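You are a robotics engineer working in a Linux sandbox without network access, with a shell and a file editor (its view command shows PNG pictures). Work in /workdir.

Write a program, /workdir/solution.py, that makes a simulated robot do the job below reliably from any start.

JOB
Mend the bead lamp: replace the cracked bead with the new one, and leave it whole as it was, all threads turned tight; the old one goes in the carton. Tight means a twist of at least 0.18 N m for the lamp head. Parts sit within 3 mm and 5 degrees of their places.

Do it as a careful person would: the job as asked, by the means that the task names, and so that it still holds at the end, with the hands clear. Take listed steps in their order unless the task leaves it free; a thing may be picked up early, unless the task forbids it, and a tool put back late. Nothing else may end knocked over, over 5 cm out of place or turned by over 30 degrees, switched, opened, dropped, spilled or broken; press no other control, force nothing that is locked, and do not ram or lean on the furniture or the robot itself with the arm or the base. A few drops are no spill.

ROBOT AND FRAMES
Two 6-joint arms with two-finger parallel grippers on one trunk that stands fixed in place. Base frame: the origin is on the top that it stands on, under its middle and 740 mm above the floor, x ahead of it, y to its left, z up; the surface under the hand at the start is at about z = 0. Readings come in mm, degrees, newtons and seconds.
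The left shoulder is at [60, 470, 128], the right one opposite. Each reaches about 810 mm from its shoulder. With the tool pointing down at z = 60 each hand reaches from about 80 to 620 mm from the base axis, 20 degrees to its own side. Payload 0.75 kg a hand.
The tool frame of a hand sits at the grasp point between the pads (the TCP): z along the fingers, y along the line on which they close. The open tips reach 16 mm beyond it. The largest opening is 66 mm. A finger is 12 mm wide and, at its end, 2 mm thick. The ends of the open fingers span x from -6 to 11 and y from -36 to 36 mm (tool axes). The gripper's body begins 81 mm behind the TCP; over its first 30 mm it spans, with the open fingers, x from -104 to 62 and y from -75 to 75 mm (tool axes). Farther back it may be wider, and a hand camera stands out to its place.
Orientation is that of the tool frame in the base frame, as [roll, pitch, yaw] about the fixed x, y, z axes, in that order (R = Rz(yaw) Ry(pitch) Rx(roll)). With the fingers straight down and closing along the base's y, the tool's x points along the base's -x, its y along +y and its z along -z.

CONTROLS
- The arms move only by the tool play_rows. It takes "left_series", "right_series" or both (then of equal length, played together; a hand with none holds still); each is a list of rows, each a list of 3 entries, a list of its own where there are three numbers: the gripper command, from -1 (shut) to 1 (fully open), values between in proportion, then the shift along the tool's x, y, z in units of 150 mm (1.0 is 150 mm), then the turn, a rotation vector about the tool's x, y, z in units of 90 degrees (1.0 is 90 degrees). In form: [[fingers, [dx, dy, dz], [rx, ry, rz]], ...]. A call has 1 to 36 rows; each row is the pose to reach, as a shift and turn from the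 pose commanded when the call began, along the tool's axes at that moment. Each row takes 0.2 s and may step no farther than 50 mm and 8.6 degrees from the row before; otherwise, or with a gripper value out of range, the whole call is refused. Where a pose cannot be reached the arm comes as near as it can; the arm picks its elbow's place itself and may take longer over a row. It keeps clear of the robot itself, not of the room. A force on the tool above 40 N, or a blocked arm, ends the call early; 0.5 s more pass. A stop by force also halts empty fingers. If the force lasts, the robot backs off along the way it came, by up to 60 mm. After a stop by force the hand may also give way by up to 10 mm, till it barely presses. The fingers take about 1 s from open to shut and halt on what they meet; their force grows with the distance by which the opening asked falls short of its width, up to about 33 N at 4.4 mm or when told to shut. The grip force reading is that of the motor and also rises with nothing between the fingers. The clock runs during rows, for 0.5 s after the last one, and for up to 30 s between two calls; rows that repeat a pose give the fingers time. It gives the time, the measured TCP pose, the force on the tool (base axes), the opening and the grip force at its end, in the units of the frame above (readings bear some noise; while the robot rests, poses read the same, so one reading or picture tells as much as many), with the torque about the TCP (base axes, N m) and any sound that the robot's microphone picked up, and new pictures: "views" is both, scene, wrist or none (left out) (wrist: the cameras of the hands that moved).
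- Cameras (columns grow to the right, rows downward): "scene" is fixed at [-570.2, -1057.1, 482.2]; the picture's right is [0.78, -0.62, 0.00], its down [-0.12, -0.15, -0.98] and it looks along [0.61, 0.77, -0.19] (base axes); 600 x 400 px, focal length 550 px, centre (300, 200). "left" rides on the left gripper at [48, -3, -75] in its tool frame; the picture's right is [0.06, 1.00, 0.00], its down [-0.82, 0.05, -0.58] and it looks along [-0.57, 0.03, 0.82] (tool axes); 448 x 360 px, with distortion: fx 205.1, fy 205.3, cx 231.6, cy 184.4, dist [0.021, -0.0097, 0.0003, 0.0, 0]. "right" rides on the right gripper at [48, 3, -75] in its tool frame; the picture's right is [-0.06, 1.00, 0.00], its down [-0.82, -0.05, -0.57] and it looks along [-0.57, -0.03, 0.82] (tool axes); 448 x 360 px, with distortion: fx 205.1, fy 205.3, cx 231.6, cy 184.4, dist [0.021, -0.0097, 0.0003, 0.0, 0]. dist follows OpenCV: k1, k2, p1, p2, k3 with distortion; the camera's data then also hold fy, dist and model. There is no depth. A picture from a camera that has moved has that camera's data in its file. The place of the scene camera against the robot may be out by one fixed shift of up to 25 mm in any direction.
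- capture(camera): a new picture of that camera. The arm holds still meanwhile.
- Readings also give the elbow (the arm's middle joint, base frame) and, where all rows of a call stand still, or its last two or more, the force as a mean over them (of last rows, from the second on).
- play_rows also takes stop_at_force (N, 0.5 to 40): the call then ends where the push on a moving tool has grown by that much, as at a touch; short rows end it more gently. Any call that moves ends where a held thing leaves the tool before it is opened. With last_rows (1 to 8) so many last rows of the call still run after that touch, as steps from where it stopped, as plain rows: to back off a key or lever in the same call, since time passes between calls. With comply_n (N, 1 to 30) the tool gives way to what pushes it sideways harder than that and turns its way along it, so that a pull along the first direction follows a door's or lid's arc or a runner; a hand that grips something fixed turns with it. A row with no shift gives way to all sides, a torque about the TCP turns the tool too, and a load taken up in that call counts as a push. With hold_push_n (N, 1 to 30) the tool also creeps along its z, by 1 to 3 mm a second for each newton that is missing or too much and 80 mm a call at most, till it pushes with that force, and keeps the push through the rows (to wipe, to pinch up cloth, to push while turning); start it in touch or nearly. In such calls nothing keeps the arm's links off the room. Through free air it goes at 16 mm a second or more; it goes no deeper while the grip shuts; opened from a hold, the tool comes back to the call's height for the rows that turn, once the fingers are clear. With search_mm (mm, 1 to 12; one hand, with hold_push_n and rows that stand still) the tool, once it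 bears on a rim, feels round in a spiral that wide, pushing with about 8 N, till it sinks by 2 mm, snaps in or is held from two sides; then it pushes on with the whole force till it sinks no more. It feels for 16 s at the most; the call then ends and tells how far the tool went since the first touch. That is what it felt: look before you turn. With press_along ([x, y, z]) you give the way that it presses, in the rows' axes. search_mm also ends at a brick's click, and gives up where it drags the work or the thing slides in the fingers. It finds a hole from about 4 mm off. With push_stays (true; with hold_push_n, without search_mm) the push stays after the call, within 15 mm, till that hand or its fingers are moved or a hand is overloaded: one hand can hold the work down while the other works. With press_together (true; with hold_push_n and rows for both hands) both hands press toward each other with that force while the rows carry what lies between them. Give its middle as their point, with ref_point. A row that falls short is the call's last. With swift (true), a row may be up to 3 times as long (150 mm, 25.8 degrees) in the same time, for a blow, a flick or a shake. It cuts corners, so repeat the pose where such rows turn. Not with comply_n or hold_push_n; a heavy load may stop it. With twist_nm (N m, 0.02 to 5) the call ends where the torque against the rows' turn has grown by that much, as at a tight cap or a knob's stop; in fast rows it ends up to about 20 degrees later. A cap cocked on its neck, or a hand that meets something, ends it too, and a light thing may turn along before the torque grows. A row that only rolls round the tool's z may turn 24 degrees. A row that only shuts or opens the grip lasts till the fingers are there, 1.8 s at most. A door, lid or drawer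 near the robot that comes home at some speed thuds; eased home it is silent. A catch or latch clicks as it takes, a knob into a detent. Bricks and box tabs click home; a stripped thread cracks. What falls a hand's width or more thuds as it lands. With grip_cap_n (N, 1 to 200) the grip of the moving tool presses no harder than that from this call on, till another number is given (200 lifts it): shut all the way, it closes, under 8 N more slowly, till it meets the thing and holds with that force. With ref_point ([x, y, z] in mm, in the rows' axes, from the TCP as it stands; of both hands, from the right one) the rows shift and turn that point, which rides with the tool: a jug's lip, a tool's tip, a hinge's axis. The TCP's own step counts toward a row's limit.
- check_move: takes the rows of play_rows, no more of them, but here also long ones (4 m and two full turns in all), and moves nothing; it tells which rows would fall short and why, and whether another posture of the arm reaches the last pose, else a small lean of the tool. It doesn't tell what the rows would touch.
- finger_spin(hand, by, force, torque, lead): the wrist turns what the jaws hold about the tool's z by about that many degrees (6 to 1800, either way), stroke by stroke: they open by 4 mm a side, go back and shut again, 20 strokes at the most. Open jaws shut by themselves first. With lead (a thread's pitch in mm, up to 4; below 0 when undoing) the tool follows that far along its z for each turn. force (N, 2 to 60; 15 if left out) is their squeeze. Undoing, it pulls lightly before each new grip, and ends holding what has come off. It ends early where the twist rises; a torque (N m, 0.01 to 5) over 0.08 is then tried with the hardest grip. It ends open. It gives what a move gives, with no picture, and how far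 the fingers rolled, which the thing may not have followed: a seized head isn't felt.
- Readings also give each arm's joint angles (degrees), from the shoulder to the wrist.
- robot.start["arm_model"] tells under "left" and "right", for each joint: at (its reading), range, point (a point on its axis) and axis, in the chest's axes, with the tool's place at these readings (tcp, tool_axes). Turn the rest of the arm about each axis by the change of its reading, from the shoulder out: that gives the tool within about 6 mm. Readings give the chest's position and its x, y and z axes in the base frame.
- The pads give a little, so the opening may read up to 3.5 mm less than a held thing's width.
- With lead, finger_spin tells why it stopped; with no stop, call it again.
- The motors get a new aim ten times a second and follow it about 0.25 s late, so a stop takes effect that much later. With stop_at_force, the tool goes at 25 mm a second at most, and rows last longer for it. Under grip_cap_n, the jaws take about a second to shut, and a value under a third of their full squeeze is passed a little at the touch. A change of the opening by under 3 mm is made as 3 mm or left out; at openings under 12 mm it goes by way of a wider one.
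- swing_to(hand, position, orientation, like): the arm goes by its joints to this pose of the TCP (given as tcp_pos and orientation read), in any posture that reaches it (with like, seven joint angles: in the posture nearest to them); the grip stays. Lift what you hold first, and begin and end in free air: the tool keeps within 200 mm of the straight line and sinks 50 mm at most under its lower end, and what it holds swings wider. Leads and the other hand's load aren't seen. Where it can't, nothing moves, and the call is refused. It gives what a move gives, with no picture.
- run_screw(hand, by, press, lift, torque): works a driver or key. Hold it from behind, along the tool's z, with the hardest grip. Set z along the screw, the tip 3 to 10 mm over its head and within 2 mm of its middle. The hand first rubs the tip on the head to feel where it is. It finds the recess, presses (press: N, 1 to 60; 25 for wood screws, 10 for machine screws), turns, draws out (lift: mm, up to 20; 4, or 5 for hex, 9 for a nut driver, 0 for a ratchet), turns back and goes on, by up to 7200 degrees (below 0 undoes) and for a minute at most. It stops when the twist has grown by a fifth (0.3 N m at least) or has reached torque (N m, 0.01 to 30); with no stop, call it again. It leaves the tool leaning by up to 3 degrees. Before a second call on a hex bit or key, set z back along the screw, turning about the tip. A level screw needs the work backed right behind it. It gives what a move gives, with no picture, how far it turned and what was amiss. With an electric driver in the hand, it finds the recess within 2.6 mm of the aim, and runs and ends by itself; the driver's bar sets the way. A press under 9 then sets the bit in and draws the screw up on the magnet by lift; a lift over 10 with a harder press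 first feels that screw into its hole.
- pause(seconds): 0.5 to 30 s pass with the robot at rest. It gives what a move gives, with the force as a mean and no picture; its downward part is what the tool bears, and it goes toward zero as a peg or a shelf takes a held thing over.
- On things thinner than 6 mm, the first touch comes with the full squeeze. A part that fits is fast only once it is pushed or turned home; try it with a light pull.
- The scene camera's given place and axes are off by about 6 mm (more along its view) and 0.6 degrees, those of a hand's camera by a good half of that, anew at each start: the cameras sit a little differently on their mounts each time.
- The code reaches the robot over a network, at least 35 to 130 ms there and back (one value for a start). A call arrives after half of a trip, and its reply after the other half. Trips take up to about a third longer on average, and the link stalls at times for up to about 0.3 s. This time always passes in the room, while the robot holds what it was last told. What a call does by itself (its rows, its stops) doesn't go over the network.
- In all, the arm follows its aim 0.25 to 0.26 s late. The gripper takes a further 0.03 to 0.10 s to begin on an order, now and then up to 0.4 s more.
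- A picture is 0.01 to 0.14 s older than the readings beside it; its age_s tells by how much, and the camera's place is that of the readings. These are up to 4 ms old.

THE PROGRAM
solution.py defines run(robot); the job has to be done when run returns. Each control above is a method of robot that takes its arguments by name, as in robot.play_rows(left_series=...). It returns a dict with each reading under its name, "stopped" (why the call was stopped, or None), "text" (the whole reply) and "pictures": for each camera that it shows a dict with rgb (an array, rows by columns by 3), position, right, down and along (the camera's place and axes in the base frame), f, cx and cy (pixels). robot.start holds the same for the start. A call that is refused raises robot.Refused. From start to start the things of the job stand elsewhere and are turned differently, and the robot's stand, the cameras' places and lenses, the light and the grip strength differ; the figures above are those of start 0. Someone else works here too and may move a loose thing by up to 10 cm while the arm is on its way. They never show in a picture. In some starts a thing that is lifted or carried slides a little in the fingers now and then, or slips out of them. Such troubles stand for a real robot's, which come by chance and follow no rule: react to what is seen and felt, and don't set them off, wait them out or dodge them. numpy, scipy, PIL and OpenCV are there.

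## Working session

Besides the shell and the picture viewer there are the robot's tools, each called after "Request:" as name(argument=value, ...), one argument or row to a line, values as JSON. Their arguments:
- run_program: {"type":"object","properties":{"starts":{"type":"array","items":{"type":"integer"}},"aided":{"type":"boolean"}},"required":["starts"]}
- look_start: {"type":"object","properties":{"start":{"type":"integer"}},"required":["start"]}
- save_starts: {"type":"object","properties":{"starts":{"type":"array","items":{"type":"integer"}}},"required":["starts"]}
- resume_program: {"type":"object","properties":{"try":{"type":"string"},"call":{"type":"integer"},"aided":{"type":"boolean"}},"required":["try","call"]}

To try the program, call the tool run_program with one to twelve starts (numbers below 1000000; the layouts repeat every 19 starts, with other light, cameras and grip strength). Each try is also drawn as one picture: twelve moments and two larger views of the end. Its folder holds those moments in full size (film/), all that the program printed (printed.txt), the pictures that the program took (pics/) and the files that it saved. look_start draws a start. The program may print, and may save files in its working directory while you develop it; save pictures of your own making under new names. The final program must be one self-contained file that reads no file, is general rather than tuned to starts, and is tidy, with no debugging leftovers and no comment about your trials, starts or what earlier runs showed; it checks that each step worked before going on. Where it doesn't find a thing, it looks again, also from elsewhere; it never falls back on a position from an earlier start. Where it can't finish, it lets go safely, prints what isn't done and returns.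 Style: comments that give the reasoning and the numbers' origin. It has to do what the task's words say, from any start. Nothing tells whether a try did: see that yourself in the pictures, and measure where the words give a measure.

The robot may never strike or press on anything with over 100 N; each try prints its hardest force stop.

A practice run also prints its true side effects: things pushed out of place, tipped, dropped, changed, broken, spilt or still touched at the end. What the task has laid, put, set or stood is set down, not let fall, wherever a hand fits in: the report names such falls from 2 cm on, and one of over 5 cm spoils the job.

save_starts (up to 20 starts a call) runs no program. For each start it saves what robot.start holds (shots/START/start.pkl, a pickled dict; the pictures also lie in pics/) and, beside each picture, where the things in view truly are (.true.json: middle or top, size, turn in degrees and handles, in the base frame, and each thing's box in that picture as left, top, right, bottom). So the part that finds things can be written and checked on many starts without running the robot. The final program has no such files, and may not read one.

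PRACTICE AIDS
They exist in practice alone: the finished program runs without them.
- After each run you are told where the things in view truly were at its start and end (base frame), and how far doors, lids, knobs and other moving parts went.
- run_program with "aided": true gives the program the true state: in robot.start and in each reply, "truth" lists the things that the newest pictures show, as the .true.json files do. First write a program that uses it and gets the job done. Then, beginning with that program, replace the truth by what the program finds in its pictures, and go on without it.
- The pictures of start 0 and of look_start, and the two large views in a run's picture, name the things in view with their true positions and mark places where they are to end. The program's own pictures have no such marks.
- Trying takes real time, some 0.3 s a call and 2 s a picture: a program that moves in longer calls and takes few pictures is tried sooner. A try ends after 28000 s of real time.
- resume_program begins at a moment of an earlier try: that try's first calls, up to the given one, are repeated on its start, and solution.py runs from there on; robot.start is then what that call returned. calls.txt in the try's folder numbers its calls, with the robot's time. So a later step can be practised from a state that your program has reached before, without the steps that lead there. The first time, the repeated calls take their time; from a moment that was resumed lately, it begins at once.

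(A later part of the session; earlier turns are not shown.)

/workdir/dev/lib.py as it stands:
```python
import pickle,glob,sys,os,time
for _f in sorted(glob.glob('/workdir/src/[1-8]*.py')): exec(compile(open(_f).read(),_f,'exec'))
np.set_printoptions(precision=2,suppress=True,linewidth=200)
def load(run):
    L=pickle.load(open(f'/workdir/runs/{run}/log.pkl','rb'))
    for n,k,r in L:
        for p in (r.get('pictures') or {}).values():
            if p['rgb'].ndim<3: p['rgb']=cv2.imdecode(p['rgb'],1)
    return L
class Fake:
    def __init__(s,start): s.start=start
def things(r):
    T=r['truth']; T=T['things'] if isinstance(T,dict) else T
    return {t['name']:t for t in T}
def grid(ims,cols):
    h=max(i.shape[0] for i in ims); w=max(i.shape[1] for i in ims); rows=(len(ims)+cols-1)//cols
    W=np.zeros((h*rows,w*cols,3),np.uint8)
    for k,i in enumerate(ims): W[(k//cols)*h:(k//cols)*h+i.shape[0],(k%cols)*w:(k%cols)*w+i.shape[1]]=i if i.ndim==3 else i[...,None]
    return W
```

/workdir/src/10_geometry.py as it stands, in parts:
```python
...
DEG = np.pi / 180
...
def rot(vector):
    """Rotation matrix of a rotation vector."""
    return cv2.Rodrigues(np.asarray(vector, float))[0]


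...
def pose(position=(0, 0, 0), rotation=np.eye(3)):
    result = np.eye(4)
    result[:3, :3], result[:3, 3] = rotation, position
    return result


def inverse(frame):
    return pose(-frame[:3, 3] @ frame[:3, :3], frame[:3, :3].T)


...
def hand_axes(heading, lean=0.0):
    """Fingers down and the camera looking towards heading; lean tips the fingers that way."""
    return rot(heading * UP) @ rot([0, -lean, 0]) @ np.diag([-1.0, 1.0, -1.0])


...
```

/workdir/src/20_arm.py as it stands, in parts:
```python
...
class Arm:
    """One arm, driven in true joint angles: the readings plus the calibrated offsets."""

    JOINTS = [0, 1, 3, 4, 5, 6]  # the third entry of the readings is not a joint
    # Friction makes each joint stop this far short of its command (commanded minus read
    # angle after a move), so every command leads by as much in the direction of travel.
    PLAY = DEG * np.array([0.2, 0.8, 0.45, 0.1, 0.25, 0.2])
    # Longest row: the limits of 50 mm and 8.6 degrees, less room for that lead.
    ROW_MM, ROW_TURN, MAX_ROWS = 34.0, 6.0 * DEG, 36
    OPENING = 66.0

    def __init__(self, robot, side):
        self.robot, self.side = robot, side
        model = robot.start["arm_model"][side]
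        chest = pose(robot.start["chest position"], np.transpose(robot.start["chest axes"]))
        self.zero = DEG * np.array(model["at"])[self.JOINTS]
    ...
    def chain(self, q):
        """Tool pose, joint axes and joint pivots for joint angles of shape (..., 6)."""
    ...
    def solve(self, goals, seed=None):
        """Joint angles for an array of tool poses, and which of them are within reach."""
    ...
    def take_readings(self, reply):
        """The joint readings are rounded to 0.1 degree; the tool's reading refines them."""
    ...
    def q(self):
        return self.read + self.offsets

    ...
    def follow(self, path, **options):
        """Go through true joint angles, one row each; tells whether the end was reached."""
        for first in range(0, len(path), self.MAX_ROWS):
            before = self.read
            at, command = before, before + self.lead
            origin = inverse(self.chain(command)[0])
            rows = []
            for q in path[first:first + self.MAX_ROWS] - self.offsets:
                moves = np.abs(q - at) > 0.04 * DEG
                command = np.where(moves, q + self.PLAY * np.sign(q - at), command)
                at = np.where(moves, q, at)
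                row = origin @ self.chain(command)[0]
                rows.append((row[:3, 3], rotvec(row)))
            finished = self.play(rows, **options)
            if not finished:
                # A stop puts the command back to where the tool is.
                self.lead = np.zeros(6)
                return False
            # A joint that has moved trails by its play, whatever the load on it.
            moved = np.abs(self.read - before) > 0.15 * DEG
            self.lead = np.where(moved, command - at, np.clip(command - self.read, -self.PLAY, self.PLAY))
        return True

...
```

Request:
run_program(
  starts=[0,1,2,3,4,5,6,8,26,28,29,30],
  aided=true,
)

```text
start 0: the program ran to its end; ended at 57 s after 35 calls; force stops 0; side effects: none; picture: runs/008_start0/film.png
truly, at the start (base frame, mm): lamp foot middle [182.0, 175.0, 85.0], turned -80.0 degrees; yellow drum middle [182.0, 175.0, 45.0], turned -80.0 degrees; bead middle [217.0, 417.0, 31.0], turned 26.0 degrees; pink disc middle [182.0, 175.0, 115.0], turned -80.0 degrees; blue spindle middle [182.0, 175.0, 141.0], turned -80.0 degrees; dome shade middle [182.0, 175.0, 208.0], turned -80.0 degrees; cracked bead middle [182.0, 175.0, 83.0], turned -80.0 degrees; scrap tray top [256.0, -40.0, 4.0], turned -108.0 degrees; leaflet middle [472.0, 408.0, 133.0], turned -80.0 degrees; scarf middle [307.0, -371.0, 25.0], its own corners [[291.0, -389.0, 6.0], [272.0, -489.0, 36.0], [252.0, -434.0, 53.0], [410.0, -254.0, 1.0]], 25% lying open; small board middle [238.0, 436.0, 4.0], turned -85.0 degrees
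truly, at the end (base frame, mm): lamp foot middle [182.0, 175.0, 85.0], turned -80.0 degrees; yellow drum middle [182.0, 175.0, 45.0], turned -80.0 degrees; bead middle [217.0, 417.0, 31.0], turned 26.0 degrees; pink disc middle [182.0, 175.0, 115.0], turned -80.0 degrees; blue spindle middle [182.0, 175.0, 141.0], turned -80.0 degrees; dome shade middle [182.0, 175.0, 208.0], turned -80.0 degrees; cracked bead middle [182.0, 175.0, 83.0], turned -80.0 degrees; scrap tray top [256.0, -40.0, 4.0], turned -108.0 degrees; small board middle [238.0, 436.0, 4.0], turned -85.0 degrees; leaflet middle [472.0, 408.0, 133.0], turned -80.0 degrees; scarf middle [307.0, -371.0, 25.0], its own corners [[291.0, -389.0, 6.0], [272.0, -489.0, 36.0], [252.0, -434.0, 53.0], [410.0, -254.0, 1.0]], 25% lying open
real 74 s, cpu 1 s, clock 57, calls 35, pictures 16

start 1: the program ran to its end; ended at 59 s after 35 calls; force stops 0; side effects: none; picture: runs/008_start1/film.png
truly, at the start (base frame, mm): lamp foot middle [96.0, 235.0, 85.0], turned -116.0 degrees; yellow drum middle [96.0, 235.0, 45.0], turned -116.0 degrees; bead middle [290.0, 482.0, 31.0], turned -128.0 degrees; pink disc middle [96.0, 235.0, 115.0], turned -116.0 degrees; blue spindle middle [96.0, 235.0, 141.0], turned -116.0 degrees; dome shade middle [96.0, 235.0, 208.0], turned -116.0 degrees; cracked bead middle [96.0, 235.0, 83.0], turned -116.0 degrees; scarf middle [307.0, -371.0, 25.0], its own corners [[291.0, -389.0, 6.0], [272.0, -489.0, 36.0], [252.0, -434.0, 53.0], [410.0, -254.0, 1.0]], 25% lying open; leaflet middle [495.0, 423.0, 133.0], turned -81.0 degrees; small board middle [266.0, 433.0, 4.0], turned -94.0 degrees
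truly, at the end (base frame, mm): lamp foot middle [96.0, 235.0, 85.0], turned -116.0 degrees; yellow drum middle [96.0, 235.0, 45.0], turned -116.0 degrees; bead middle [290.0, 482.0, 31.0], turned -128.0 degrees; pink disc middle [96.0, 235.0, 115.0], turned -116.0 degrees; blue spindle middle [96.0, 235.0, 141.0], turned -116.0 degrees; dome shade middle [96.0, 235.0, 208.0], turned -116.0 degrees; cracked bead middle [96.0, 235.0, 83.0], turned -116.0 degrees; small board middle [266.0, 433.0, 4.0], turned -94.0 degrees; leaflet middle [495.0, 423.0, 133.0], turned -81.0 degrees; scarf middle [307.0, -371.0, 25.0], its own corners [[291.0, -389.0, 6.0], [272.0, -489.0, 36.0], [252.0, -434.0, 53.0], [410.0, -254.0, 1.0]], 25% lying open
real 77 s, cpu 1 s, clock 59, calls 35, pictures 16

start 2: the program ran to its end; ended at 62 s after 34 calls; force stops 0; side effects: none; picture: runs/008_start2/film.png
truly, at the start (base frame, mm): lamp foot middle [185.0, 27.0, 85.0], turned -88.0 degrees; yellow drum middle [185.0, 27.0, 45.0], turned -88.0 degrees; bead middle [277.0, 238.0, 26.0], turned -126.0 degrees; pink disc middle [185.0, 27.0, 115.0], turned -88.0 degrees; blue spindle middle [185.0, 27.0, 141.0], turned -88.0 degrees; dome shade middle [185.0, 27.0, 208.0], turned -88.0 degrees; cracked bead middle [185.0, 27.0, 83.0], turned -88.0 degrees; scrap tray top [191.0, -163.0, 4.0], turned -60.0 degrees; leaflet middle [405.0, 306.0, 133.0], turned -92.0 degrees; carton middle [191.0, -163.0, 14.0], turned -60.0 degrees; small board middle [208.0, 321.0, 4.0], turned -101.0 degrees
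truly, at the end (base frame, mm): lamp foot middle [185.0, 27.0, 85.0], turned -88.0 degrees; yellow drum middle [185.0, 27.0, 45.0], turned -88.0 degrees; bead middle [277.0, 238.0, 26.0], turned -126.0 degrees; pink disc middle [185.0, 27.0, 115.0], turned -88.0 degrees; blue spindle middle [185.0, 27.0, 141.0], turned -88.0 degrees; dome shade middle [185.0, 27.0, 208.0], turned -88.0 degrees; cracked bead middle [185.0, 27.0, 83.0], turned -88.0 degrees; scrap tray top [191.0, -163.0, 4.0], turned -60.0 degrees; leaflet middle [405.0, 306.0, 133.0], turned -92.0 degrees; small board middle [208.0, 321.0, 4.0], turned -101.0 degrees; scarf middle [257.0, -521.0, 25.0], its own corners [[241.0, -539.0, 6.0], [222.0, -639.0, 36.0], [202.0, -584.0, 53.0], [360.0, -404.0, 1.0]], 25% lying open
real 80 s, cpu 1 s, clock 62, calls 34, pictures 15

start 3: the program ran to its end; ended at 61 s after 35 calls; force stops 0; side effects: none; picture: runs/008_start3/film.png
truly, at the start (base frame, mm): lamp foot middle [214.0, 212.0, 85.0], turned -68.0 degrees; yellow drum middle [214.0, 212.0, 45.0], turned -68.0 degrees; bead middle [241.0, 455.0, 31.0], turned 43.0 degrees; pink disc middle [214.0, 212.0, 115.0], turned -68.0 degrees; blue spindle middle [214.0, 212.0, 141.0], turned -68.0 degrees; dome shade middle [214.0, 212.0, 208.0], turned -68.0 degrees; cracked bead middle [214.0, 212.0, 83.0], turned -68.0 degrees; scrap tray top [231.0, -41.0, 4.0], turned -98.0 degrees; leaflet middle [467.0, 445.0, 133.0], turned -83.0 degrees; scarf middle [307.0, -371.0, 25.0], its own corners [[291.0, -389.0, 6.0], [272.0, -489.0, 36.0], [252.0, -434.0, 53.0], [410.0, -254.0, 1.0]], 25% lying open; small board middle [241.0, 418.0, 4.0], turned -64.0 degrees
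truly, at the end (base frame, mm): lamp foot middle [214.0, 212.0, 85.0], turned -68.0 degrees; yellow drum middle [214.0, 212.0, 45.0], turned -68.0 degrees; bead middle [241.0, 455.0, 31.0], turned 43.0 degrees; pink disc middle [214.0, 212.0, 115.0], turned -68.0 degrees; blue spindle middle [214.0, 212.0, 141.0], turned -68.0 degrees; dome shade middle [214.0, 212.0, 208.0], turned -68.0 degrees; cracked bead middle [214.0, 212.0, 83.0], turned -68.0 degrees; scrap tray top [231.0, -41.0, 4.0], turned -98.0 degrees; small board middle [241.0, 418.0, 4.0], turned -64.0 degrees; leaflet middle [467.0, 445.0, 133.0], turned -83.0 degrees; scarf middle [307.0, -371.0, 25.0], its own corners [[291.0, -389.0, 6.0], [272.0, -489.0, 36.0], [252.0, -434.0, 53.0], [410.0, -254.0, 1.0]], 25% lying open
real 81 s, cpu 1 s, clock 60, calls 35, pictures 16

start 4: the program ran to its end; ended at 58 s after 35 calls; force stops 0; side effects: none; picture: runs/008_start4/film.png
truly, at the start (base frame, mm): lamp foot middle [104.0, 234.0, 85.0], turned -72.0 degrees; yellow drum middle [104.0, 234.0, 45.0], turned -72.0 degrees; bead middle [221.0, 455.0, 31.0], turned 72.0 degrees; pink disc middle [104.0, 234.0, 115.0], turned -72.0 degrees; blue spindle middle [104.0, 234.0, 141.0], turned -72.0 degrees; dome shade middle [104.0, 234.0, 208.0], turned -72.0 degrees; cracked bead middle [104.0, 234.0, 83.0], turned -72.0 degrees; scrap tray top [264.0, -14.0, 4.0], turned -95.0 degrees; scarf middle [307.0, -371.0, 25.0], its own corners [[291.0, -389.0, 6.0], [272.0, -489.0, 36.0], [252.0, -434.0, 53.0], [410.0, -254.0, 1.0]], 25% lying open; leaflet middle [506.0, 405.0, 133.0], turned -79.0 degrees; small board middle [270.0, 451.0, 4.0], turned -99.0 degrees
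truly, at the end (base frame, mm): lamp foot middle [104.0, 234.0, 85.0], turned -72.0 degrees; yellow drum middle [104.0, 234.0, 45.0], turned -72.0 degrees; bead middle [221.0, 455.0, 31.0], turned 72.0 degrees; pink disc middle [104.0, 234.0, 115.0], turned -72.0 degrees; dome shade middle [104.0, 234.0, 208.0], turned -72.0 degrees; cracked bead middle [104.0, 234.0, 83.0], turned -72.0 degrees; small board middle [270.0, 451.0, 4.0], turned -99.0 degrees; leaflet middle [506.0, 405.0, 133.0], turned -79.0 degrees; scarf middle [307.0, -371.0, 25.0], its own corners [[291.0, -389.0, 6.0], [272.0, -489.0, 36.0], [252.0, -434.0, 53.0], [410.0, -254.0, 1.0]], 25% lying open
real 66 s, cpu 1 s, clock 58, calls 35, pictures 16

start 5: the program ran to its end; ended at 57 s after 35 calls; force stops 0; side effects: none; picture: runs/008_start5/film.png
truly, at the start (base frame, mm): lamp foot middle [135.0, 229.0, 85.0], turned -52.0 degrees; yellow drum middle [135.0, 229.0, 45.0], turned -52.0 degrees; bead middle [287.0, 478.0, 31.0], turned 58.0 degrees; pink disc middle [135.0, 229.0, 115.0], turned -52.0 degrees; blue spindle middle [135.0, 229.0, 141.0], turned -52.0 degrees; dome shade middle [135.0, 229.0, 208.0], turned -52.0 degrees; cracked bead middle [135.0, 229.0, 83.0], turned -52.0 degrees; scrap tray top [235.0, 2.0, 4.0], turned -114.0 degrees; leaflet middle [483.0, 431.0, 133.0], turned -91.0 degrees; scarf middle [307.0, -371.0, 25.0], its own corners [[291.0, -389.0, 6.0], [272.0, -489.0, 36.0], [252.0, -434.0, 53.0], [410.0, -254.0, 1.0]], 25% lying open; small board middle [255.0, 450.0, 4.0], turned -69.0 degrees
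truly, at the end (base frame, mm): lamp foot middle [135.0, 229.0, 85.0], turned -52.0 degrees; yellow drum middle [135.0, 229.0, 45.0], turned -52.0 degrees; bead middle [287.0, 478.0, 31.0], turned 58.0 degrees; pink disc middle [135.0, 229.0, 115.0], turned -52.0 degrees; blue spindle middle [135.0, 229.0, 141.0], turned -52.0 degrees; dome shade middle [135.0, 229.0, 208.0], turned -52.0 degrees; cracked bead middle [135.0, 229.0, 83.0], turned -52.0 degrees; scrap tray top [235.0, 2.0, 4.0], turned -114.0 degrees; small board middle [255.0, 450.0, 4.0], turned -69.0 degrees; leaflet middle [483.0, 431.0, 133.0], turned -91.0 degrees; scarf middle [307.0, -371.0, 25.0], its own corners [[291.0, -389.0, 6.0], [272.0, -489.0, 36.0], [252.0, -434.0, 53.0], [410.0, -254.0, 1.0]], 25% lying open
real 73 s, cpu 1 s, clock 57, calls 35, pictures 16

start 6: the program ran to its end; ended at 58 s after 33 calls; force stops 0; side effects: none; picture: runs/008_start6/film.png
truly, at the start (base frame, mm): lamp foot middle [218.0, 124.0, 85.0], turned -9.0 degrees; yellow drum middle [218.0, 124.0, 45.0], turned -9.0 degrees; bead middle [222.0, 487.0, 26.0], turned -148.0 degrees; pink disc middle [218.0, 124.0, 115.0], turned -9.0 degrees; blue spindle middle [218.0, 124.0, 141.0], turned -9.0 degrees; dome shade middle [218.0, 124.0, 208.0], turned -9.0 degrees; cracked bead middle [218.0, 124.0, 83.0], turned -9.0 degrees; scrap tray top [249.0, -131.0, 4.0], turned -80.0 degrees; scarf middle [307.0, -471.0, 25.0], its own corners [[291.0, -489.0, 6.0], [272.0, -589.0, 36.0], [252.0, -534.0, 53.0], [410.0, -354.0, 1.0]], 25% lying open; leaflet middle [467.0, 344.0, 133.0], turned -100.0 degrees; small board middle [250.0, 310.0, 4.0], turned -85.0 degrees
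truly, at the end (base frame, mm): lamp foot middle [218.0, 124.0, 85.0], turned -9.0 degrees; yellow drum middle [218.0, 124.0, 45.0], turned -9.0 degrees; bead middle [222.0, 487.0, 26.0], turned -148.0 degrees; pink disc middle [218.0, 124.0, 115.0], turned -9.0 degrees; blue spindle middle [218.0, 124.0, 141.0], turned -9.0 degrees; dome shade middle [218.0, 124.0, 208.0], turned -9.0 degrees; cracked bead middle [218.0, 124.0, 83.0], turned -9.0 degrees; scrap tray top [249.0, -131.0, 4.0], turned -80.0 degrees; small board middle [250.0, 310.0, 4.0], turned -85.0 degrees; leaflet middle [467.0, 344.0, 133.0], turned -100.0 degrees; scarf middle [307.0, -471.0, 25.0], its own corners [[291.0, -489.0, 6.0], [272.0, -589.0, 36.0], [252.0, -534.0, 53.0], [410.0, -354.0, 1.0]], 25% lying open
real 64 s, cpu 1 s, clock 58, calls 33, pictures 15

start 8: the program ran to its end; ended at 56 s after 33 calls; force stops 0; side effects: none; picture: runs/008_start8/film.png
truly, at the start (base frame, mm): lamp foot middle [163.0, 69.0, 85.0], turned -109.0 degrees; yellow drum middle [163.0, 69.0, 45.0], turned -109.0 degrees; bead middle [246.0, 508.0, 23.0], turned -150.0 degrees; pink disc middle [163.0, 69.0, 115.0], turned -109.0 degrees; blue spindle middle [163.0, 69.0, 141.0], turned -109.0 degrees; dome shade middle [163.0, 69.0, 208.0], turned -109.0 degrees; cracked bead middle [163.0, 69.0, 83.0], turned -109.0 degrees; leaflet middle [421.0, 351.0, 133.0], turned -91.0 degrees; scarf middle [307.0, -471.0, 25.0], its own corners [[291.0, -489.0, 6.0], [272.0, -589.0, 36.0], [252.0, -534.0, 53.0], [410.0, -354.0, 1.0]], 25% lying open; small board middle [250.0, 375.0, 4.0], turned -90.0 degrees
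truly, at the end (base frame, mm): lamp foot middle [163.0, 69.0, 85.0], turned -109.0 degrees; yellow drum middle [163.0, 69.0, 45.0], turned -109.0 degrees; bead middle [246.0, 508.0, 23.0], turned -150.0 degrees; pink disc middle [163.0, 69.0, 115.0], turned -109.0 degrees; blue spindle middle [163.0, 69.0, 141.0], turned -109.0 degrees; dome shade middle [163.0, 69.0, 208.0], turned -109.0 degrees; cracked bead middle [163.0, 69.0, 83.0], turned -109.0 degrees; small board middle [250.0, 375.0, 4.0], turned -90.0 degrees; leaflet middle [421.0, 351.0, 133.0], turned -91.0 degrees; scarf middle [307.0, -471.0, 25.0], its own corners [[291.0, -489.0, 6.0], [272.0, -589.0, 36.0], [252.0, -534.0, 53.0], [410.0, -354.0, 1.0]], 25% lying open
real 64 s, cpu 1 s, clock 56, calls 33, pictures 15

start 26: the program ran to its end; ended at 59 s after 35 calls; force stops 0; side effects: none; picture: runs/008_start26/film.png
truly, at the start (base frame, mm): lamp foot middle [122.0, 198.0, 85.0], turned -76.0 degrees; yellow drum middle [122.0, 198.0, 45.0], turned -76.0 degrees; bead middle [231.0, 453.0, 31.0], turned -48.0 degrees; pink disc middle [122.0, 198.0, 115.0], turned -76.0 degrees; blue spindle middle [122.0, 198.0, 141.0], turned -76.0 degrees; dome shade middle [122.0, 198.0, 208.0], turned -76.0 degrees; cracked bead middle [122.0, 198.0, 83.0], turned -76.0 degrees; leaflet middle [463.0, 436.0, 133.0], turned -82.0 degrees; scarf middle [307.0, -371.0, 25.0], its own corners [[291.0, -389.0, 6.0], [272.0, -489.0, 36.0], [252.0, -434.0, 53.0], [410.0, -254.0, 1.0]], 25% lying open; small board middle [250.0, 475.0, 4.0], turned -90.0 degrees
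truly, at the end (base frame, mm): lamp foot middle [122.0, 198.0, 85.0], turned -76.0 degrees; yellow drum middle [122.0, 198.0, 45.0], turned -76.0 degrees; bead middle [231.0, 453.0, 31.0], turned -48.0 degrees; pink disc middle [122.0, 198.0, 115.0], turned -76.0 degrees; blue spindle middle [122.0, 198.0, 141.0], turned -76.0 degrees; dome shade middle [122.0, 198.0, 208.0], turned -76.0 degrees; cracked bead middle [122.0, 198.0, 83.0], turned -76.0 degrees; small board middle [250.0, 475.0, 4.0], turned -90.0 degrees; leaflet middle [463.0, 436.0, 133.0], turned -82.0 degrees; scarf middle [307.0, -371.0, 25.0], its own corners [[291.0, -389.0, 6.0], [272.0, -489.0, 36.0], [252.0, -434.0, 53.0], [410.0, -254.0, 1.0]], 25% lying open
real 80 s, cpu 1 s, clock 59, calls 35, pictures 16

start 28: the program ran to its end; ended at 58 s after 35 calls; force stops 0; side effects: none; picture: runs/008_start28/film.png
truly, at the start (base frame, mm): lamp foot middle [202.0, 253.0, 85.0], turned -28.0 degrees; yellow drum middle [202.0, 253.0, 45.0], turned -28.0 degrees; bead middle [220.0, 417.0, 31.0], turned 104.0 degrees; pink disc middle [202.0, 253.0, 115.0], turned -28.0 degrees; dome shade middle [202.0, 253.0, 208.0], turned -28.0 degrees; cracked bead middle [202.0, 253.0, 83.0], turned -28.0 degrees; scrap tray top [262.0, -53.0, 4.0], turned -117.0 degrees; scarf middle [307.0, -371.0, 25.0], its own corners [[291.0, -389.0, 6.0], [272.0, -489.0, 36.0], [252.0, -434.0, 53.0], [410.0, -254.0, 1.0]], 25% lying open; leaflet middle [477.0, 419.0, 133.0], turned -85.0 degrees; small board middle [240.0, 474.0, 4.0], turned -81.0 degrees
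truly, at the end (base frame, mm): lamp foot middle [202.0, 253.0, 85.0], turned -28.0 degrees; yellow drum middle [202.0, 253.0, 45.0], turned -28.0 degrees; bead middle [220.0, 417.0, 31.0], turned 104.0 degrees; pink disc middle [202.0, 253.0, 115.0], turned -28.0 degrees; dome shade middle [202.0, 253.0, 208.0], turned -28.0 degrees; cracked bead middle [202.0, 253.0, 83.0], turned -28.0 degrees; scrap tray top [262.0, -53.0, 4.0], turned -117.0 degrees; small board middle [240.0, 474.0, 4.0], turned -81.0 degrees; leaflet middle [477.0, 419.0, 133.0], turned -85.0 degrees; scarf middle [307.0, -371.0, 25.0], its own corners [[291.0, -389.0, 6.0], [272.0, -489.0, 36.0], [252.0, -434.0, 53.0], [410.0, -254.0, 1.0]], 25% lying open
real 73 s, cpu 1 s, clock 57, calls 35, pictures 16

start 29: the program ran to its end; ended at 59 s after 35 calls; force stops 0; side effects: none; picture: runs/008_start29/film.png
truly, at the start (base frame, mm): lamp foot middle [111.0, 202.0, 85.0], turned -156.0 degrees; yellow drum middle [111.0, 202.0, 45.0], turned -156.0 degrees; bead middle [300.0, 407.0, 31.0], turned 69.0 degrees; pink disc middle [111.0, 202.0, 115.0], turned -156.0 degrees; blue spindle middle [111.0, 202.0, 141.0], turned -156.0 degrees; dome shade middle [111.0, 202.0, 208.0], turned -156.0 degrees; cracked bead middle [111.0, 202.0, 83.0], turned -156.0 degrees; scrap tray top [263.0, -90.0, 4.0], turned -82.0 degrees; scarf middle [307.0, -471.0, 25.0], its own corners [[291.0, -489.0, 6.0], [272.0, -589.0, 36.0], [252.0, -534.0, 53.0], [410.0, -354.0, 1.0]], 25% lying open; leaflet middle [470.0, 349.0, 133.0], turned -97.0 degrees; small board middle [255.0, 383.0, 4.0], turned -95.0 degrees
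truly, at the end (base frame, mm): lamp foot middle [111.0, 202.0, 85.0], turned -156.0 degrees; yellow drum middle [111.0, 202.0, 45.0], turned -156.0 degrees; bead middle [300.0, 407.0, 31.0], turned 69.0 degrees; pink disc middle [111.0, 202.0, 115.0], turned -156.0 degrees; blue spindle middle [111.0, 202.0, 141.0], turned -156.0 degrees; dome shade middle [111.0, 202.0, 208.0], turned -156.0 degrees; cracked bead middle [111.0, 202.0, 83.0], turned -156.0 degrees; scrap tray top [263.0, -90.0, 4.0], turned -82.0 degrees; small board middle [255.0, 383.0, 4.0], turned -95.0 degrees; leaflet middle [470.0, 349.0, 133.0], turned -97.0 degrees; scarf middle [307.0, -471.0, 25.0], its own corners [[291.0, -489.0, 6.0], [272.0, -589.0, 36.0], [252.0, -534.0, 53.0], [410.0, -354.0, 1.0]], 25% lying open; wedge board middle [440.0, 405.0, -186.0], turned -90.0 degrees
real 71 s, cpu 1 s, clock 59, calls 35, pictures 16

start 30: the program ran to its end; ended at 58 s after 35 calls; force stops 0; side effects: none; picture: runs/008_start30/film.png
truly, at the start (base frame, mm): lamp foot middle [199.0, 174.0, 85.0], turned -69.0 degrees; yellow drum middle [199.0, 174.0, 45.0], turned -69.0 degrees; bead middle [223.0, 447.0, 31.0], turned -140.0 degrees; pink disc middle [199.0, 174.0, 115.0], turned -69.0 degrees; dome shade middle [199.0, 174.0, 208.0], turned -69.0 degrees; cracked bead middle [199.0, 174.0, 83.0], turned -69.0 degrees; scrap tray top [257.0, -39.0, 4.0], turned -112.0 degrees; leaflet middle [499.0, 405.0, 133.0], turned -89.0 degrees; scarf middle [307.0, -371.0, 25.0], its own corners [[291.0, -389.0, 6.0], [272.0, -489.0, 36.0], [252.0, -434.0, 53.0], [410.0, -254.0, 1.0]], 25% lying open; small board middle [270.0, 417.0, 4.0], turned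 -62.0 degrees
truly, at the end (base frame, mm): lamp foot middle [199.0, 174.0, 85.0], turned -69.0 degrees; yellow drum middle [199.0, 174.0, 45.0], turned -69.0 degrees; bead middle [223.0, 447.0, 31.0], turned -140.0 degrees; pink disc middle [199.0, 174.0, 115.0], turned -69.0 degrees; dome shade middle [199.0, 174.0, 208.0], turned -69.0 degrees; cracked bead middle [199.0, 174.0, 83.0], turned -69.0 degrees; scrap tray top [257.0, -39.0, 4.0], turned -112.0 degrees; small board middle [270.0, 417.0, 4.0], turned -62.0 degrees; leaflet middle [499.0, 405.0, 133.0], turned -89.0 degrees; scarf middle [307.0, -371.0, 25.0], its own corners [[291.0, -389.0, 6.0], [272.0, -489.0, 36.0], [252.0, -434.0, 53.0], [410.0, -254.0, 1.0]], 25% lying open
real 66 s, cpu 1 s, clock 58, calls 35, pictures 16
```

```bash
cd /workdir; ls runs/008_start0; sed -i 's/007_/008_/g' /tmp/a2.py; python3 /tmp/a2.py
```

```text
calls.txt
film
film.png
log.pkl
pics
printed.txt
solution.py
008_start0 [ 1.46  1.1  -3.23  0.03 -0.72 -0.2 ] [350.01 379.81 324.07] [ 179.92    0.25 -179.8 ] [351.5, 378.7, 320.9] [179.9, -0.5, 180.0]
[-104.4  -28.2   18.7    1.1   -5.1  -19. ]     [-0.23 -1.19  0.09 -0.05 -0.33  0.06]
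[57.9 -0.3 -0.8 -1.9 -0.3  2.4]     [ 0.65 -0.91 -0.51 -0.45 -0.05  0.5 ]
[54.  -0.1  0.5  1.   0.5 -1. ]     [ 0.95 -0.72  0.14 -0.42  0.13  0.49]
[55.9 -0.1 -0.5 -1.1 -0.4  0.9]     [ 0.01 -0.39 -0.4   0.14 -0.15 -0.15]
[-12.7  25.7 -10.5   0.6  -3.6  -0.8]     [-0.51  0.36 -0.63  0.31 -0.19 -0.12]
[  2.7   6.1  -7.6   0.5   5.7 113.4]     [ 0.02  0.2  -0.53  0.05  0.12  0.38]
[  -6.3   -0.1    0.5   -0.5   -0.5 -217.3]     [-0.31 -1.48 -0.03  0.11 -0.04 -0.03]
[-0.2 -0.  -0.9  0.4  0.7 -9.1]     [-0.2  -1.51 -0.45  0.06  0.11 -0.09]
[-23.1  -5.1   8.6  15.3  -1.9  20. ]     [-0.26 -1.65  0.36  0.13 -0.24  0.17]
[ 53.6  -0.5  -0.3 -31.5   0.5 186.7]     [ 0.06 -1.01 -0.31 -0.1   0.01  0.41]
[-27.1 -19.8  16.7  15.8 -17.7 -93.4]     [-0.55 -1.08  0.17  0.39 -0.32 -0.27]
[ -0.3  41.4 -44.8   0.3  35.2  -0.3]     [-0.24  0.23 -0.73  0.2   0.36 -0.02]
[ 0.1  0.1 -0.2 -0.   0.  -0. ]     [-0.29  0.09 -0.53  0.2   0.32  0.02]
[-0.   0.  -0.   0.1  0.   0. ]     [-0.27  0.08 -0.51  0.1   0.31 -0.  ]
[-0.   0.  -0.  -0.2  0.1 -0. ]     [-0.26  0.07 -0.46  0.3   0.22  0.  ]
[  1.8  -9.2  12.4  -0.1 -34.5   0.5]     [ 0.09 -2.01  0.32 -0.01 -0.5   0.06]
[-20.3 -31.9  27.1   0.5  23.2  -1.9]     [-0.08 -1.24  0.44  0.05  0.11  0.36]
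[-30.6  -4.1   3.1   0.    1.9   1.3]     [-0.16 -0.8   0.09 -0.17  0.15  0.51]
[  0.1  -5.2  27.9  -0.1 -22.6  -0.1]     [ 0.51 -1.16  0.53 -0.52 -0.53  0.75]
008_start1 [ 1.26  0.74 -1.73  0.06 -0.7  -0.1 ] [292.06 387.   366.  ] [ 179.97    0.3  -179.82] [293.3, 386.2, 364.3] [179.9, -0.4, -179.9]
[-106.1  -21.    20.4    0.8  -14.1  -21.1]     [-0.42 -0.81 -0.08  0.11 -0.4   0.02]
[56.1  0.7 -1.2 -1.2  0.3  1.2]     [ 0.68  0.23 -0.57 -0.36 -0.13  0.5 ]
[56.6 -1.   0.9 -0.7 -0.5  1.1]     [ 0.83 -0.71  0.03 -0.4  -0.25  0.35]
[54.   1.  -1.1  0.7  1.3 -1.4]     [ 0.49  0.23 -0.02 -0.26 -0.64  0.25]
[ 1.3  9.   2.8  0.1 -3.4  0.9]     [ 0.03  0.64  0.26 -0.08 -0.43 -0.  ]
[  4.2   7.   -5.5  -0.1   4.4 113.7]     [-0.04  0.17 -0.63  0.08  0.11  0.16]
[  -8.9   -0.7    0.2    0.3    0.1 -219.3]     [-0.22 -1.16  0.14  0.08 -0.05 -0.33]
[-0.1  0.4 -0.3 -0.2 -0.4 -9.8]     [-0.07  0.26 -0.57 -0.03 -0.16  0.13]
[-30.8  -3.2   5.   15.3   2.2  13.5]     [-0.44 -1.39  0.51  0.27  0.19  0.13]
[ 71.3  -0.6   0.4 -30.7  -0.1 203.3]     [ 0.02 -0.46  0.06 -0.12 -0.26  0.4 ]
[ -35.   -21.    11.5   15.1  -13.8 -100.7]     [-0.66 -0.7   0.39  0.26 -0.39 -0.57]
[ -1.4  38.9 -30.    0.4  23.8  -1.7]     [ 0.05  0.52 -0.89  0.09  0.19  0.16]
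[-0.1  0.2 -0.1  0.2  0.2  0. ]     [ 0.13  0.32 -0.75 -0.1   0.03  0.16]
[ 0.   0.  -0.1  0.  -0.   0. ]     [ 0.13  0.31 -0.69 -0.11  0.07  0.15]
[-0.  0. -0. -0.  0. -0.]     [ 0.14  0.3  -0.66 -0.1   0.07  0.16]
[ -9.2   9.6 -12.5  -0.5 -29.7   0.9]     [-0.39 -0.02 -0.53  0.04 -0.47  0.01]
[-22.9 -33.5  30.2   1.1  22.6  -1.9]     [-0.04 -1.25  0.33 -0.14  0.29  0.39]
[-52.6   7.5  -5.3  -0.4  -1.2   1.2]     [-0.23  0.22 -0.78 -0.15 -0.32  0.23]
[  0.6  -4.1  27.7  -0.1 -24.1   0.3]     [ 0.37 -1.55  0.54 -0.38 -0.65  0.25]
008_start6 [ 1.35  0.56 -1.58  0.13 -0.49 -0.22] [301.68 347.45 363.09] [-179.96    0.18 -179.87] [303.0, 346.9, 361.5] [179.9, -0.3, 179.9]
[-113.4  -25.    23.5    0.9  -13.   -28. ]     [-0.22 -1.12  0.28 -0.21 -0.48  0.01]
[57.1  0.1 -0.8 -1.5 -0.4  1.6]     [ 0.62 -1.21 -0.2  -0.52 -0.17  0.64]
[55.1 -0.4  0.7  0.2  0.3 -0.2]     [ 0.55 -0.78  0.25 -0.12  0.16  0.72]
[54.1  0.9 -0.8  0.1 -0.1 -0.1]     [ 0.44  0.3  -0.34 -0.08 -0.42  0.38]
[-14.3  35.8 -23.6   0.2  -2.5   0.3]     [-0.49  0.34 -0.65  0.2  -0.25  0.09]
[  2.7   7.8 -10.1  -0.1   7.6 112.2]     [-0.11 -0.04 -0.4   0.3   0.01  0.5 ]
[  -5.7   -0.3    0.7    0.3   -0.5 -215.7]     [-0.19 -1.74  0.26  0.12 -0.3  -0.19]
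[ 0.3 -0.1 -0.8 -0.4  0.6 -9.5]     [-0.23 -1.72 -0.19  0.1  -0.18 -0.17]
[-19.4  -6.9  12.2  15.8  -4.9  23.9]     [-0.27 -1.68  0.29  0.37 -0.35  0.33]
[ 44.7  -0.2  -1.  -31.5   0.7 177.7]     [ 0.01 -1.1  -0.39 -0.17 -0.01  0.39]
[-22.9 -19.6  20.7  15.9 -20.4 -88.7]     [-0.27 -1.23  0.18  0.26 -0.49 -0.28]
[-0.2 -0.2  0.1  0.2 -0.2 -0.5]     [-0.06 -1.03  0.04  0.07 -0.25  0.25]
[ 0. -0.  0.  0. -0.  0.]     [-0.07 -1.   -0.    0.07 -0.24  0.24]
[-0.  -0.   0.   0.1 -0.  -0. ]     [-0.02 -0.98 -0.03 -0.   -0.23  0.28]
[  7.9  31.2 -37.9  -0.5   7.1   1. ]     [-0.12  0.15 -0.79  0.08  0.1  -0.08]
[-24.  -41.6  40.8   0.7  19.5  -1.8]     [-0.37 -0.84  0.27  0.22  0.25 -0.03]
[-55.7  -4.3   2.9  -0.1   2.2   0.8]     [ 0.24 -0.81  0.21 -0.16  0.37  0.62]
[  0.9  -6.4  28.5   0.  -22.3   0.2]     [ 0.58 -0.74  0.36 -0.54 -0.32  0.78]
```

```bash
cd /workdir; cat > /tmp/a3.py <<'E'
exec(open('/workdir/dev/lib.py').read())
runs=sorted(os.path.basename(f) for f in glob.glob('runs/008_*'))
rowsA=[];rowsb=[];meta=[]
nr=len(runs); info=[]
for ri,run in enumerate(runs):
    L=load(run); a=Arm(Fake(L[0][2]),'left'); T0=pose(a.pose[:3,3],hand_axes(0)); T=T0.copy(); qp=a.read; info.append((L[0][2]['left_tcp_pos'],L[0][2]['left_orientation']))
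    for n,k,r in L[1:]:
        if 'left_series' in k:
            row=k['left_series'][-1]; T=T@pose(np.array(row[1])*150,rot(np.array(row[2])*90*DEG))
            a.take_readings(r); q=a.read; D=(q-qp)/DEG; qp=q
            lag=lambda x:(a.solve([T0@pose(x[:3],rot(x[3:6]*DEG))@inverse(T0)@T],q)[0][0]-q)/DEG
            l0=lag(np.zeros(6)); J=np.stack([(lag(np.eye(6)[j]*.5)-l0)/.5 for j in range(6)],1)
            tool,ax,pv=a.chain(q); g=np.cross(ax,tool[:3,3]-100*tool[:3,2]-pv)[:,2]/300
            for j in range(6):
                if abs(D[j])>3:
                    A=np.zeros(6*nr+12); A[6*ri:6*ri+6]=-J[j]; A[6*nr+j]=np.sign(D[j]); A[6*nr+6+j]=g[j]
                    rowsA.append(A); rowsb.append(l0[j]); meta.append((ri,j,D[j],q[0]/DEG))
A=np.array(rowsA); b=np.array(rowsb); M=np.array(meta)
x=np.linalg.solve(A.T@A+1e-4*np.eye(A.shape[1]),A.T@b); r=b-A@x
for ri in range(nr): print(runs[ri],x[6*ri:6*ri+6],info[ri])
print('play',x[-12:-6],'sag',x[-6:]); print([r[M[:,1]==j].std().round(2) for j in range(6)])
for j in (0,1):
  m=(M[:,1]==j)&(M[:,0]<3); print(np.c_[M[m][:,[0,2,3]],r[m]].T)
E
python3 /tmp/a3.py
```

```text
008_start0 [ 1.57  0.92 -4.34  0.11 -0.36 -0.07] ([351.5, 378.7, 320.9], [179.9, -0.5, 180.0])
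008_start1 [ 1.45  0.82 -2.53  0.19 -0.35 -0.07] ([293.3, 386.2, 364.3], [179.9, -0.4, -179.9])
008_start2 [ 1.18  3.06 -6.04  0.26 -0.2  -0.15] ([309.3, 173.0, 319.2], [179.6, -0.5, 179.9])
008_start26 [ 1.29  0.24 -3.81 -0.27 -0.19 -0.08] ([337.0, 481.2, 320.1], [179.9, -0.5, -179.9])
008_start28 [ 1.62  0.35 -2.86  0.28 -0.37 -0.02] ([284.4, 381.7, 350.7], [-180.0, -0.3, 180.0])
008_start29 [ 1.25  0.44 -2.99  0.24 -0.16  0.13] ([270.3, 319.6, 346.6], [179.8, -0.4, 179.9])
008_start3 [ 1.55  0.45 -3.38 -0.05 -0.21  0.03] ([335.2, 456.1, 320.2], [179.9, -0.4, 179.9])
008_start30 [ 1.01  0.59 -1.91 -0.01 -0.18 -0.03] ([286.7, 440.2, 321.0], [-179.9, -0.3, 179.9])
008_start4 [ 1.32  0.98 -3.54  0.15 -0.37 -0.12] ([296.2, 339.4, 358.5], [179.7, -0.3, -179.9])
008_start5 [ 1.29 -0.24 -3.29 -0.22 -0.25 -0.15] ([356.2, 479.4, 319.9], [179.8, -0.5, -179.9])
008_start6 [ 1.72  0.84 -2.69  0.19 -0.28  0.  ] ([303.0, 346.9, 361.5], [179.9, -0.3, 179.9])
008_start8 [ 1.43  0.44 -3.09  0.02 -0.22  0.02] ([296.7, 349.7, 321.2], [179.8, -0.3, -180.0])
play [0.25 0.73 0.46 0.24 0.26 0.25] sag [0.   0.66 0.26 1.08 1.14 0.09]
[np.float64(0.21), np.float64(0.22), np.float64(0.18), np.float64(0.11), np.float64(0.16), np.float64(0.18)]
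[[   0.      0.      0.      0.      0.      0.      0.      0.      0.      0.      0.      1.      1.      1.      1.      1.      1.      1.      1.      1.      1.      1.      1.      2.
     2.      2.      2.      2.      2.      2.      2.      2.      2.      2.  ]
 [-104.44   57.92   54.02   55.87  -12.69   -6.32  -23.08   53.64  -27.08  -20.35  -30.63 -106.1    56.12   56.56   54.02    4.24   -8.87  -30.85   71.34  -34.98   -9.16  -22.86  -52.55 -137.55
    58.38   54.71   54.04   -5.22   -4.61  -15.9    36.75  -19.14    4.86  -29.53]
 [ -87.13  -29.21   24.81   80.67   67.98   64.35   41.04   94.68   67.6    48.71   18.08  -86.39  -30.27   26.29   80.31   85.79   76.92   45.95  117.29   82.31   71.64   48.78   -3.77  -87.62
   -29.24   25.47   79.51   74.28   71.94   56.02   92.77   73.63   78.44   48.91]
 [  -0.02   -0.01    0.41   -0.05   -0.16    0.04   -0.      0.02   -0.22    0.13   -0.14   -0.17    0.1     0.28    0.35   -0.16    0.13   -0.23    0.05   -0.3    -0.05    0.13   -0.14    0.21
     0.02    0.17    0.16   -0.2    -0.1    -0.17   -0.15    0.11   -0.1     0.01]]
[[  0.     0.     0.     0.     0.     0.     0.     0.     0.     0.     1.     1.     1.     1.     1.     1.     1.     1.     1.     1.     2.     2.     2.     2.     2.     2.     2.     2.
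    2.  ]
 [-28.24  25.66   6.07  -5.14 -19.81  41.39  -9.22 -31.94  -4.1   -5.24 -20.98   9.01   7.03  -3.24 -21.03  38.92   9.61 -33.47   7.5   -4.06 -44.95  54.69  13.04 -14.9  -22.85  16.76 -41.92  24.91
   -4.32]
 [-87.13  67.98  70.67  41.04  67.6   67.27  69.05  48.71  18.08  18.23 -86.39  81.56  85.79  45.95  82.31  80.89  71.64  48.78  -3.77  -3.19 -87.62  74.28  76.56  56.02  73.63  78.44  48.91  46.66
   46.89]
 [  0.09   0.13   0.03  -0.38  -0.01   0.2   -0.56  -0.24   0.22  -0.15   0.46   0.24  -0.16  -0.27   0.21   0.3    0.01  -0.21   0.    -0.34   0.13   0.13   0.19  -0.52  -0.19  -0.15   0.11  -0.03
   -0.26]]
```

```bash
cd /workdir; python3 - <<'E'
import re
s=open('src/20_arm.py').read()
s=s.replace('''    PLAY = DEG * np.array([0.2, 0.8, 0.45, 0.1, 0.25, 0.2])
''','''    PLAY = DEG * np.array([0.22, 0.73, 0.45, 0.15, 0.25, 0.22])
    SAG = DEG * np.array([0.0, -0.55, -0.2, 0.0, 0.15, 0.0])  # the same difference, from gravity
''')
s=s.replace("origin = inverse(self.chain(command)[0])","origin = inverse(self.chain(command + self.SAG)[0])").replace("row = origin @ self.chain(command)[0]","row = origin @ self.chain(command + self.SAG)[0]")
open('src/20_arm.py','w').write(s)
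E
cat > /tmp/v1.py <<'E'
exec(open('/workdir/dev/lib.py').read())
runs=sorted(os.path.basename(f) for f in glob.glob('runs/008_*'))
ims=[]
for run in runs[:12:2]:
    P=[r['pictures']['left']['rgb'][:,:,::-1] for n,k,r in load(run) if n=='capture']
    ims+=[cv2.resize(P[i],None,fx=.7,fy=.7,interpolation=cv2.INTER_AREA) for i in (0,1,2,3,4,7)]
cv2.imwrite('viz/m.png',grid(ims,6))
ims=[]
for run in runs[1:12:2]:
    P=[r['pictures']['left']['rgb'][:,:,::-1] for n,k,r in load(run) if n=='capture']
    ims+=[cv2.resize(P[i],None,fx=.7,fy=.7,interpolation=cv2.INTER_AREA) for i in (3,5,6,-5,-3,-1)]
cv2.imwrite('viz/m2.png',grid(ims,6)); print(runs)
E
python3 /tmp/v1.py
```

```text
['008_start0', '008_start1', '008_start2', '008_start26', '008_start28', '008_start29', '008_start3', '008_start30', '008_start4', '008_start5', '008_start6', '008_start8']
```

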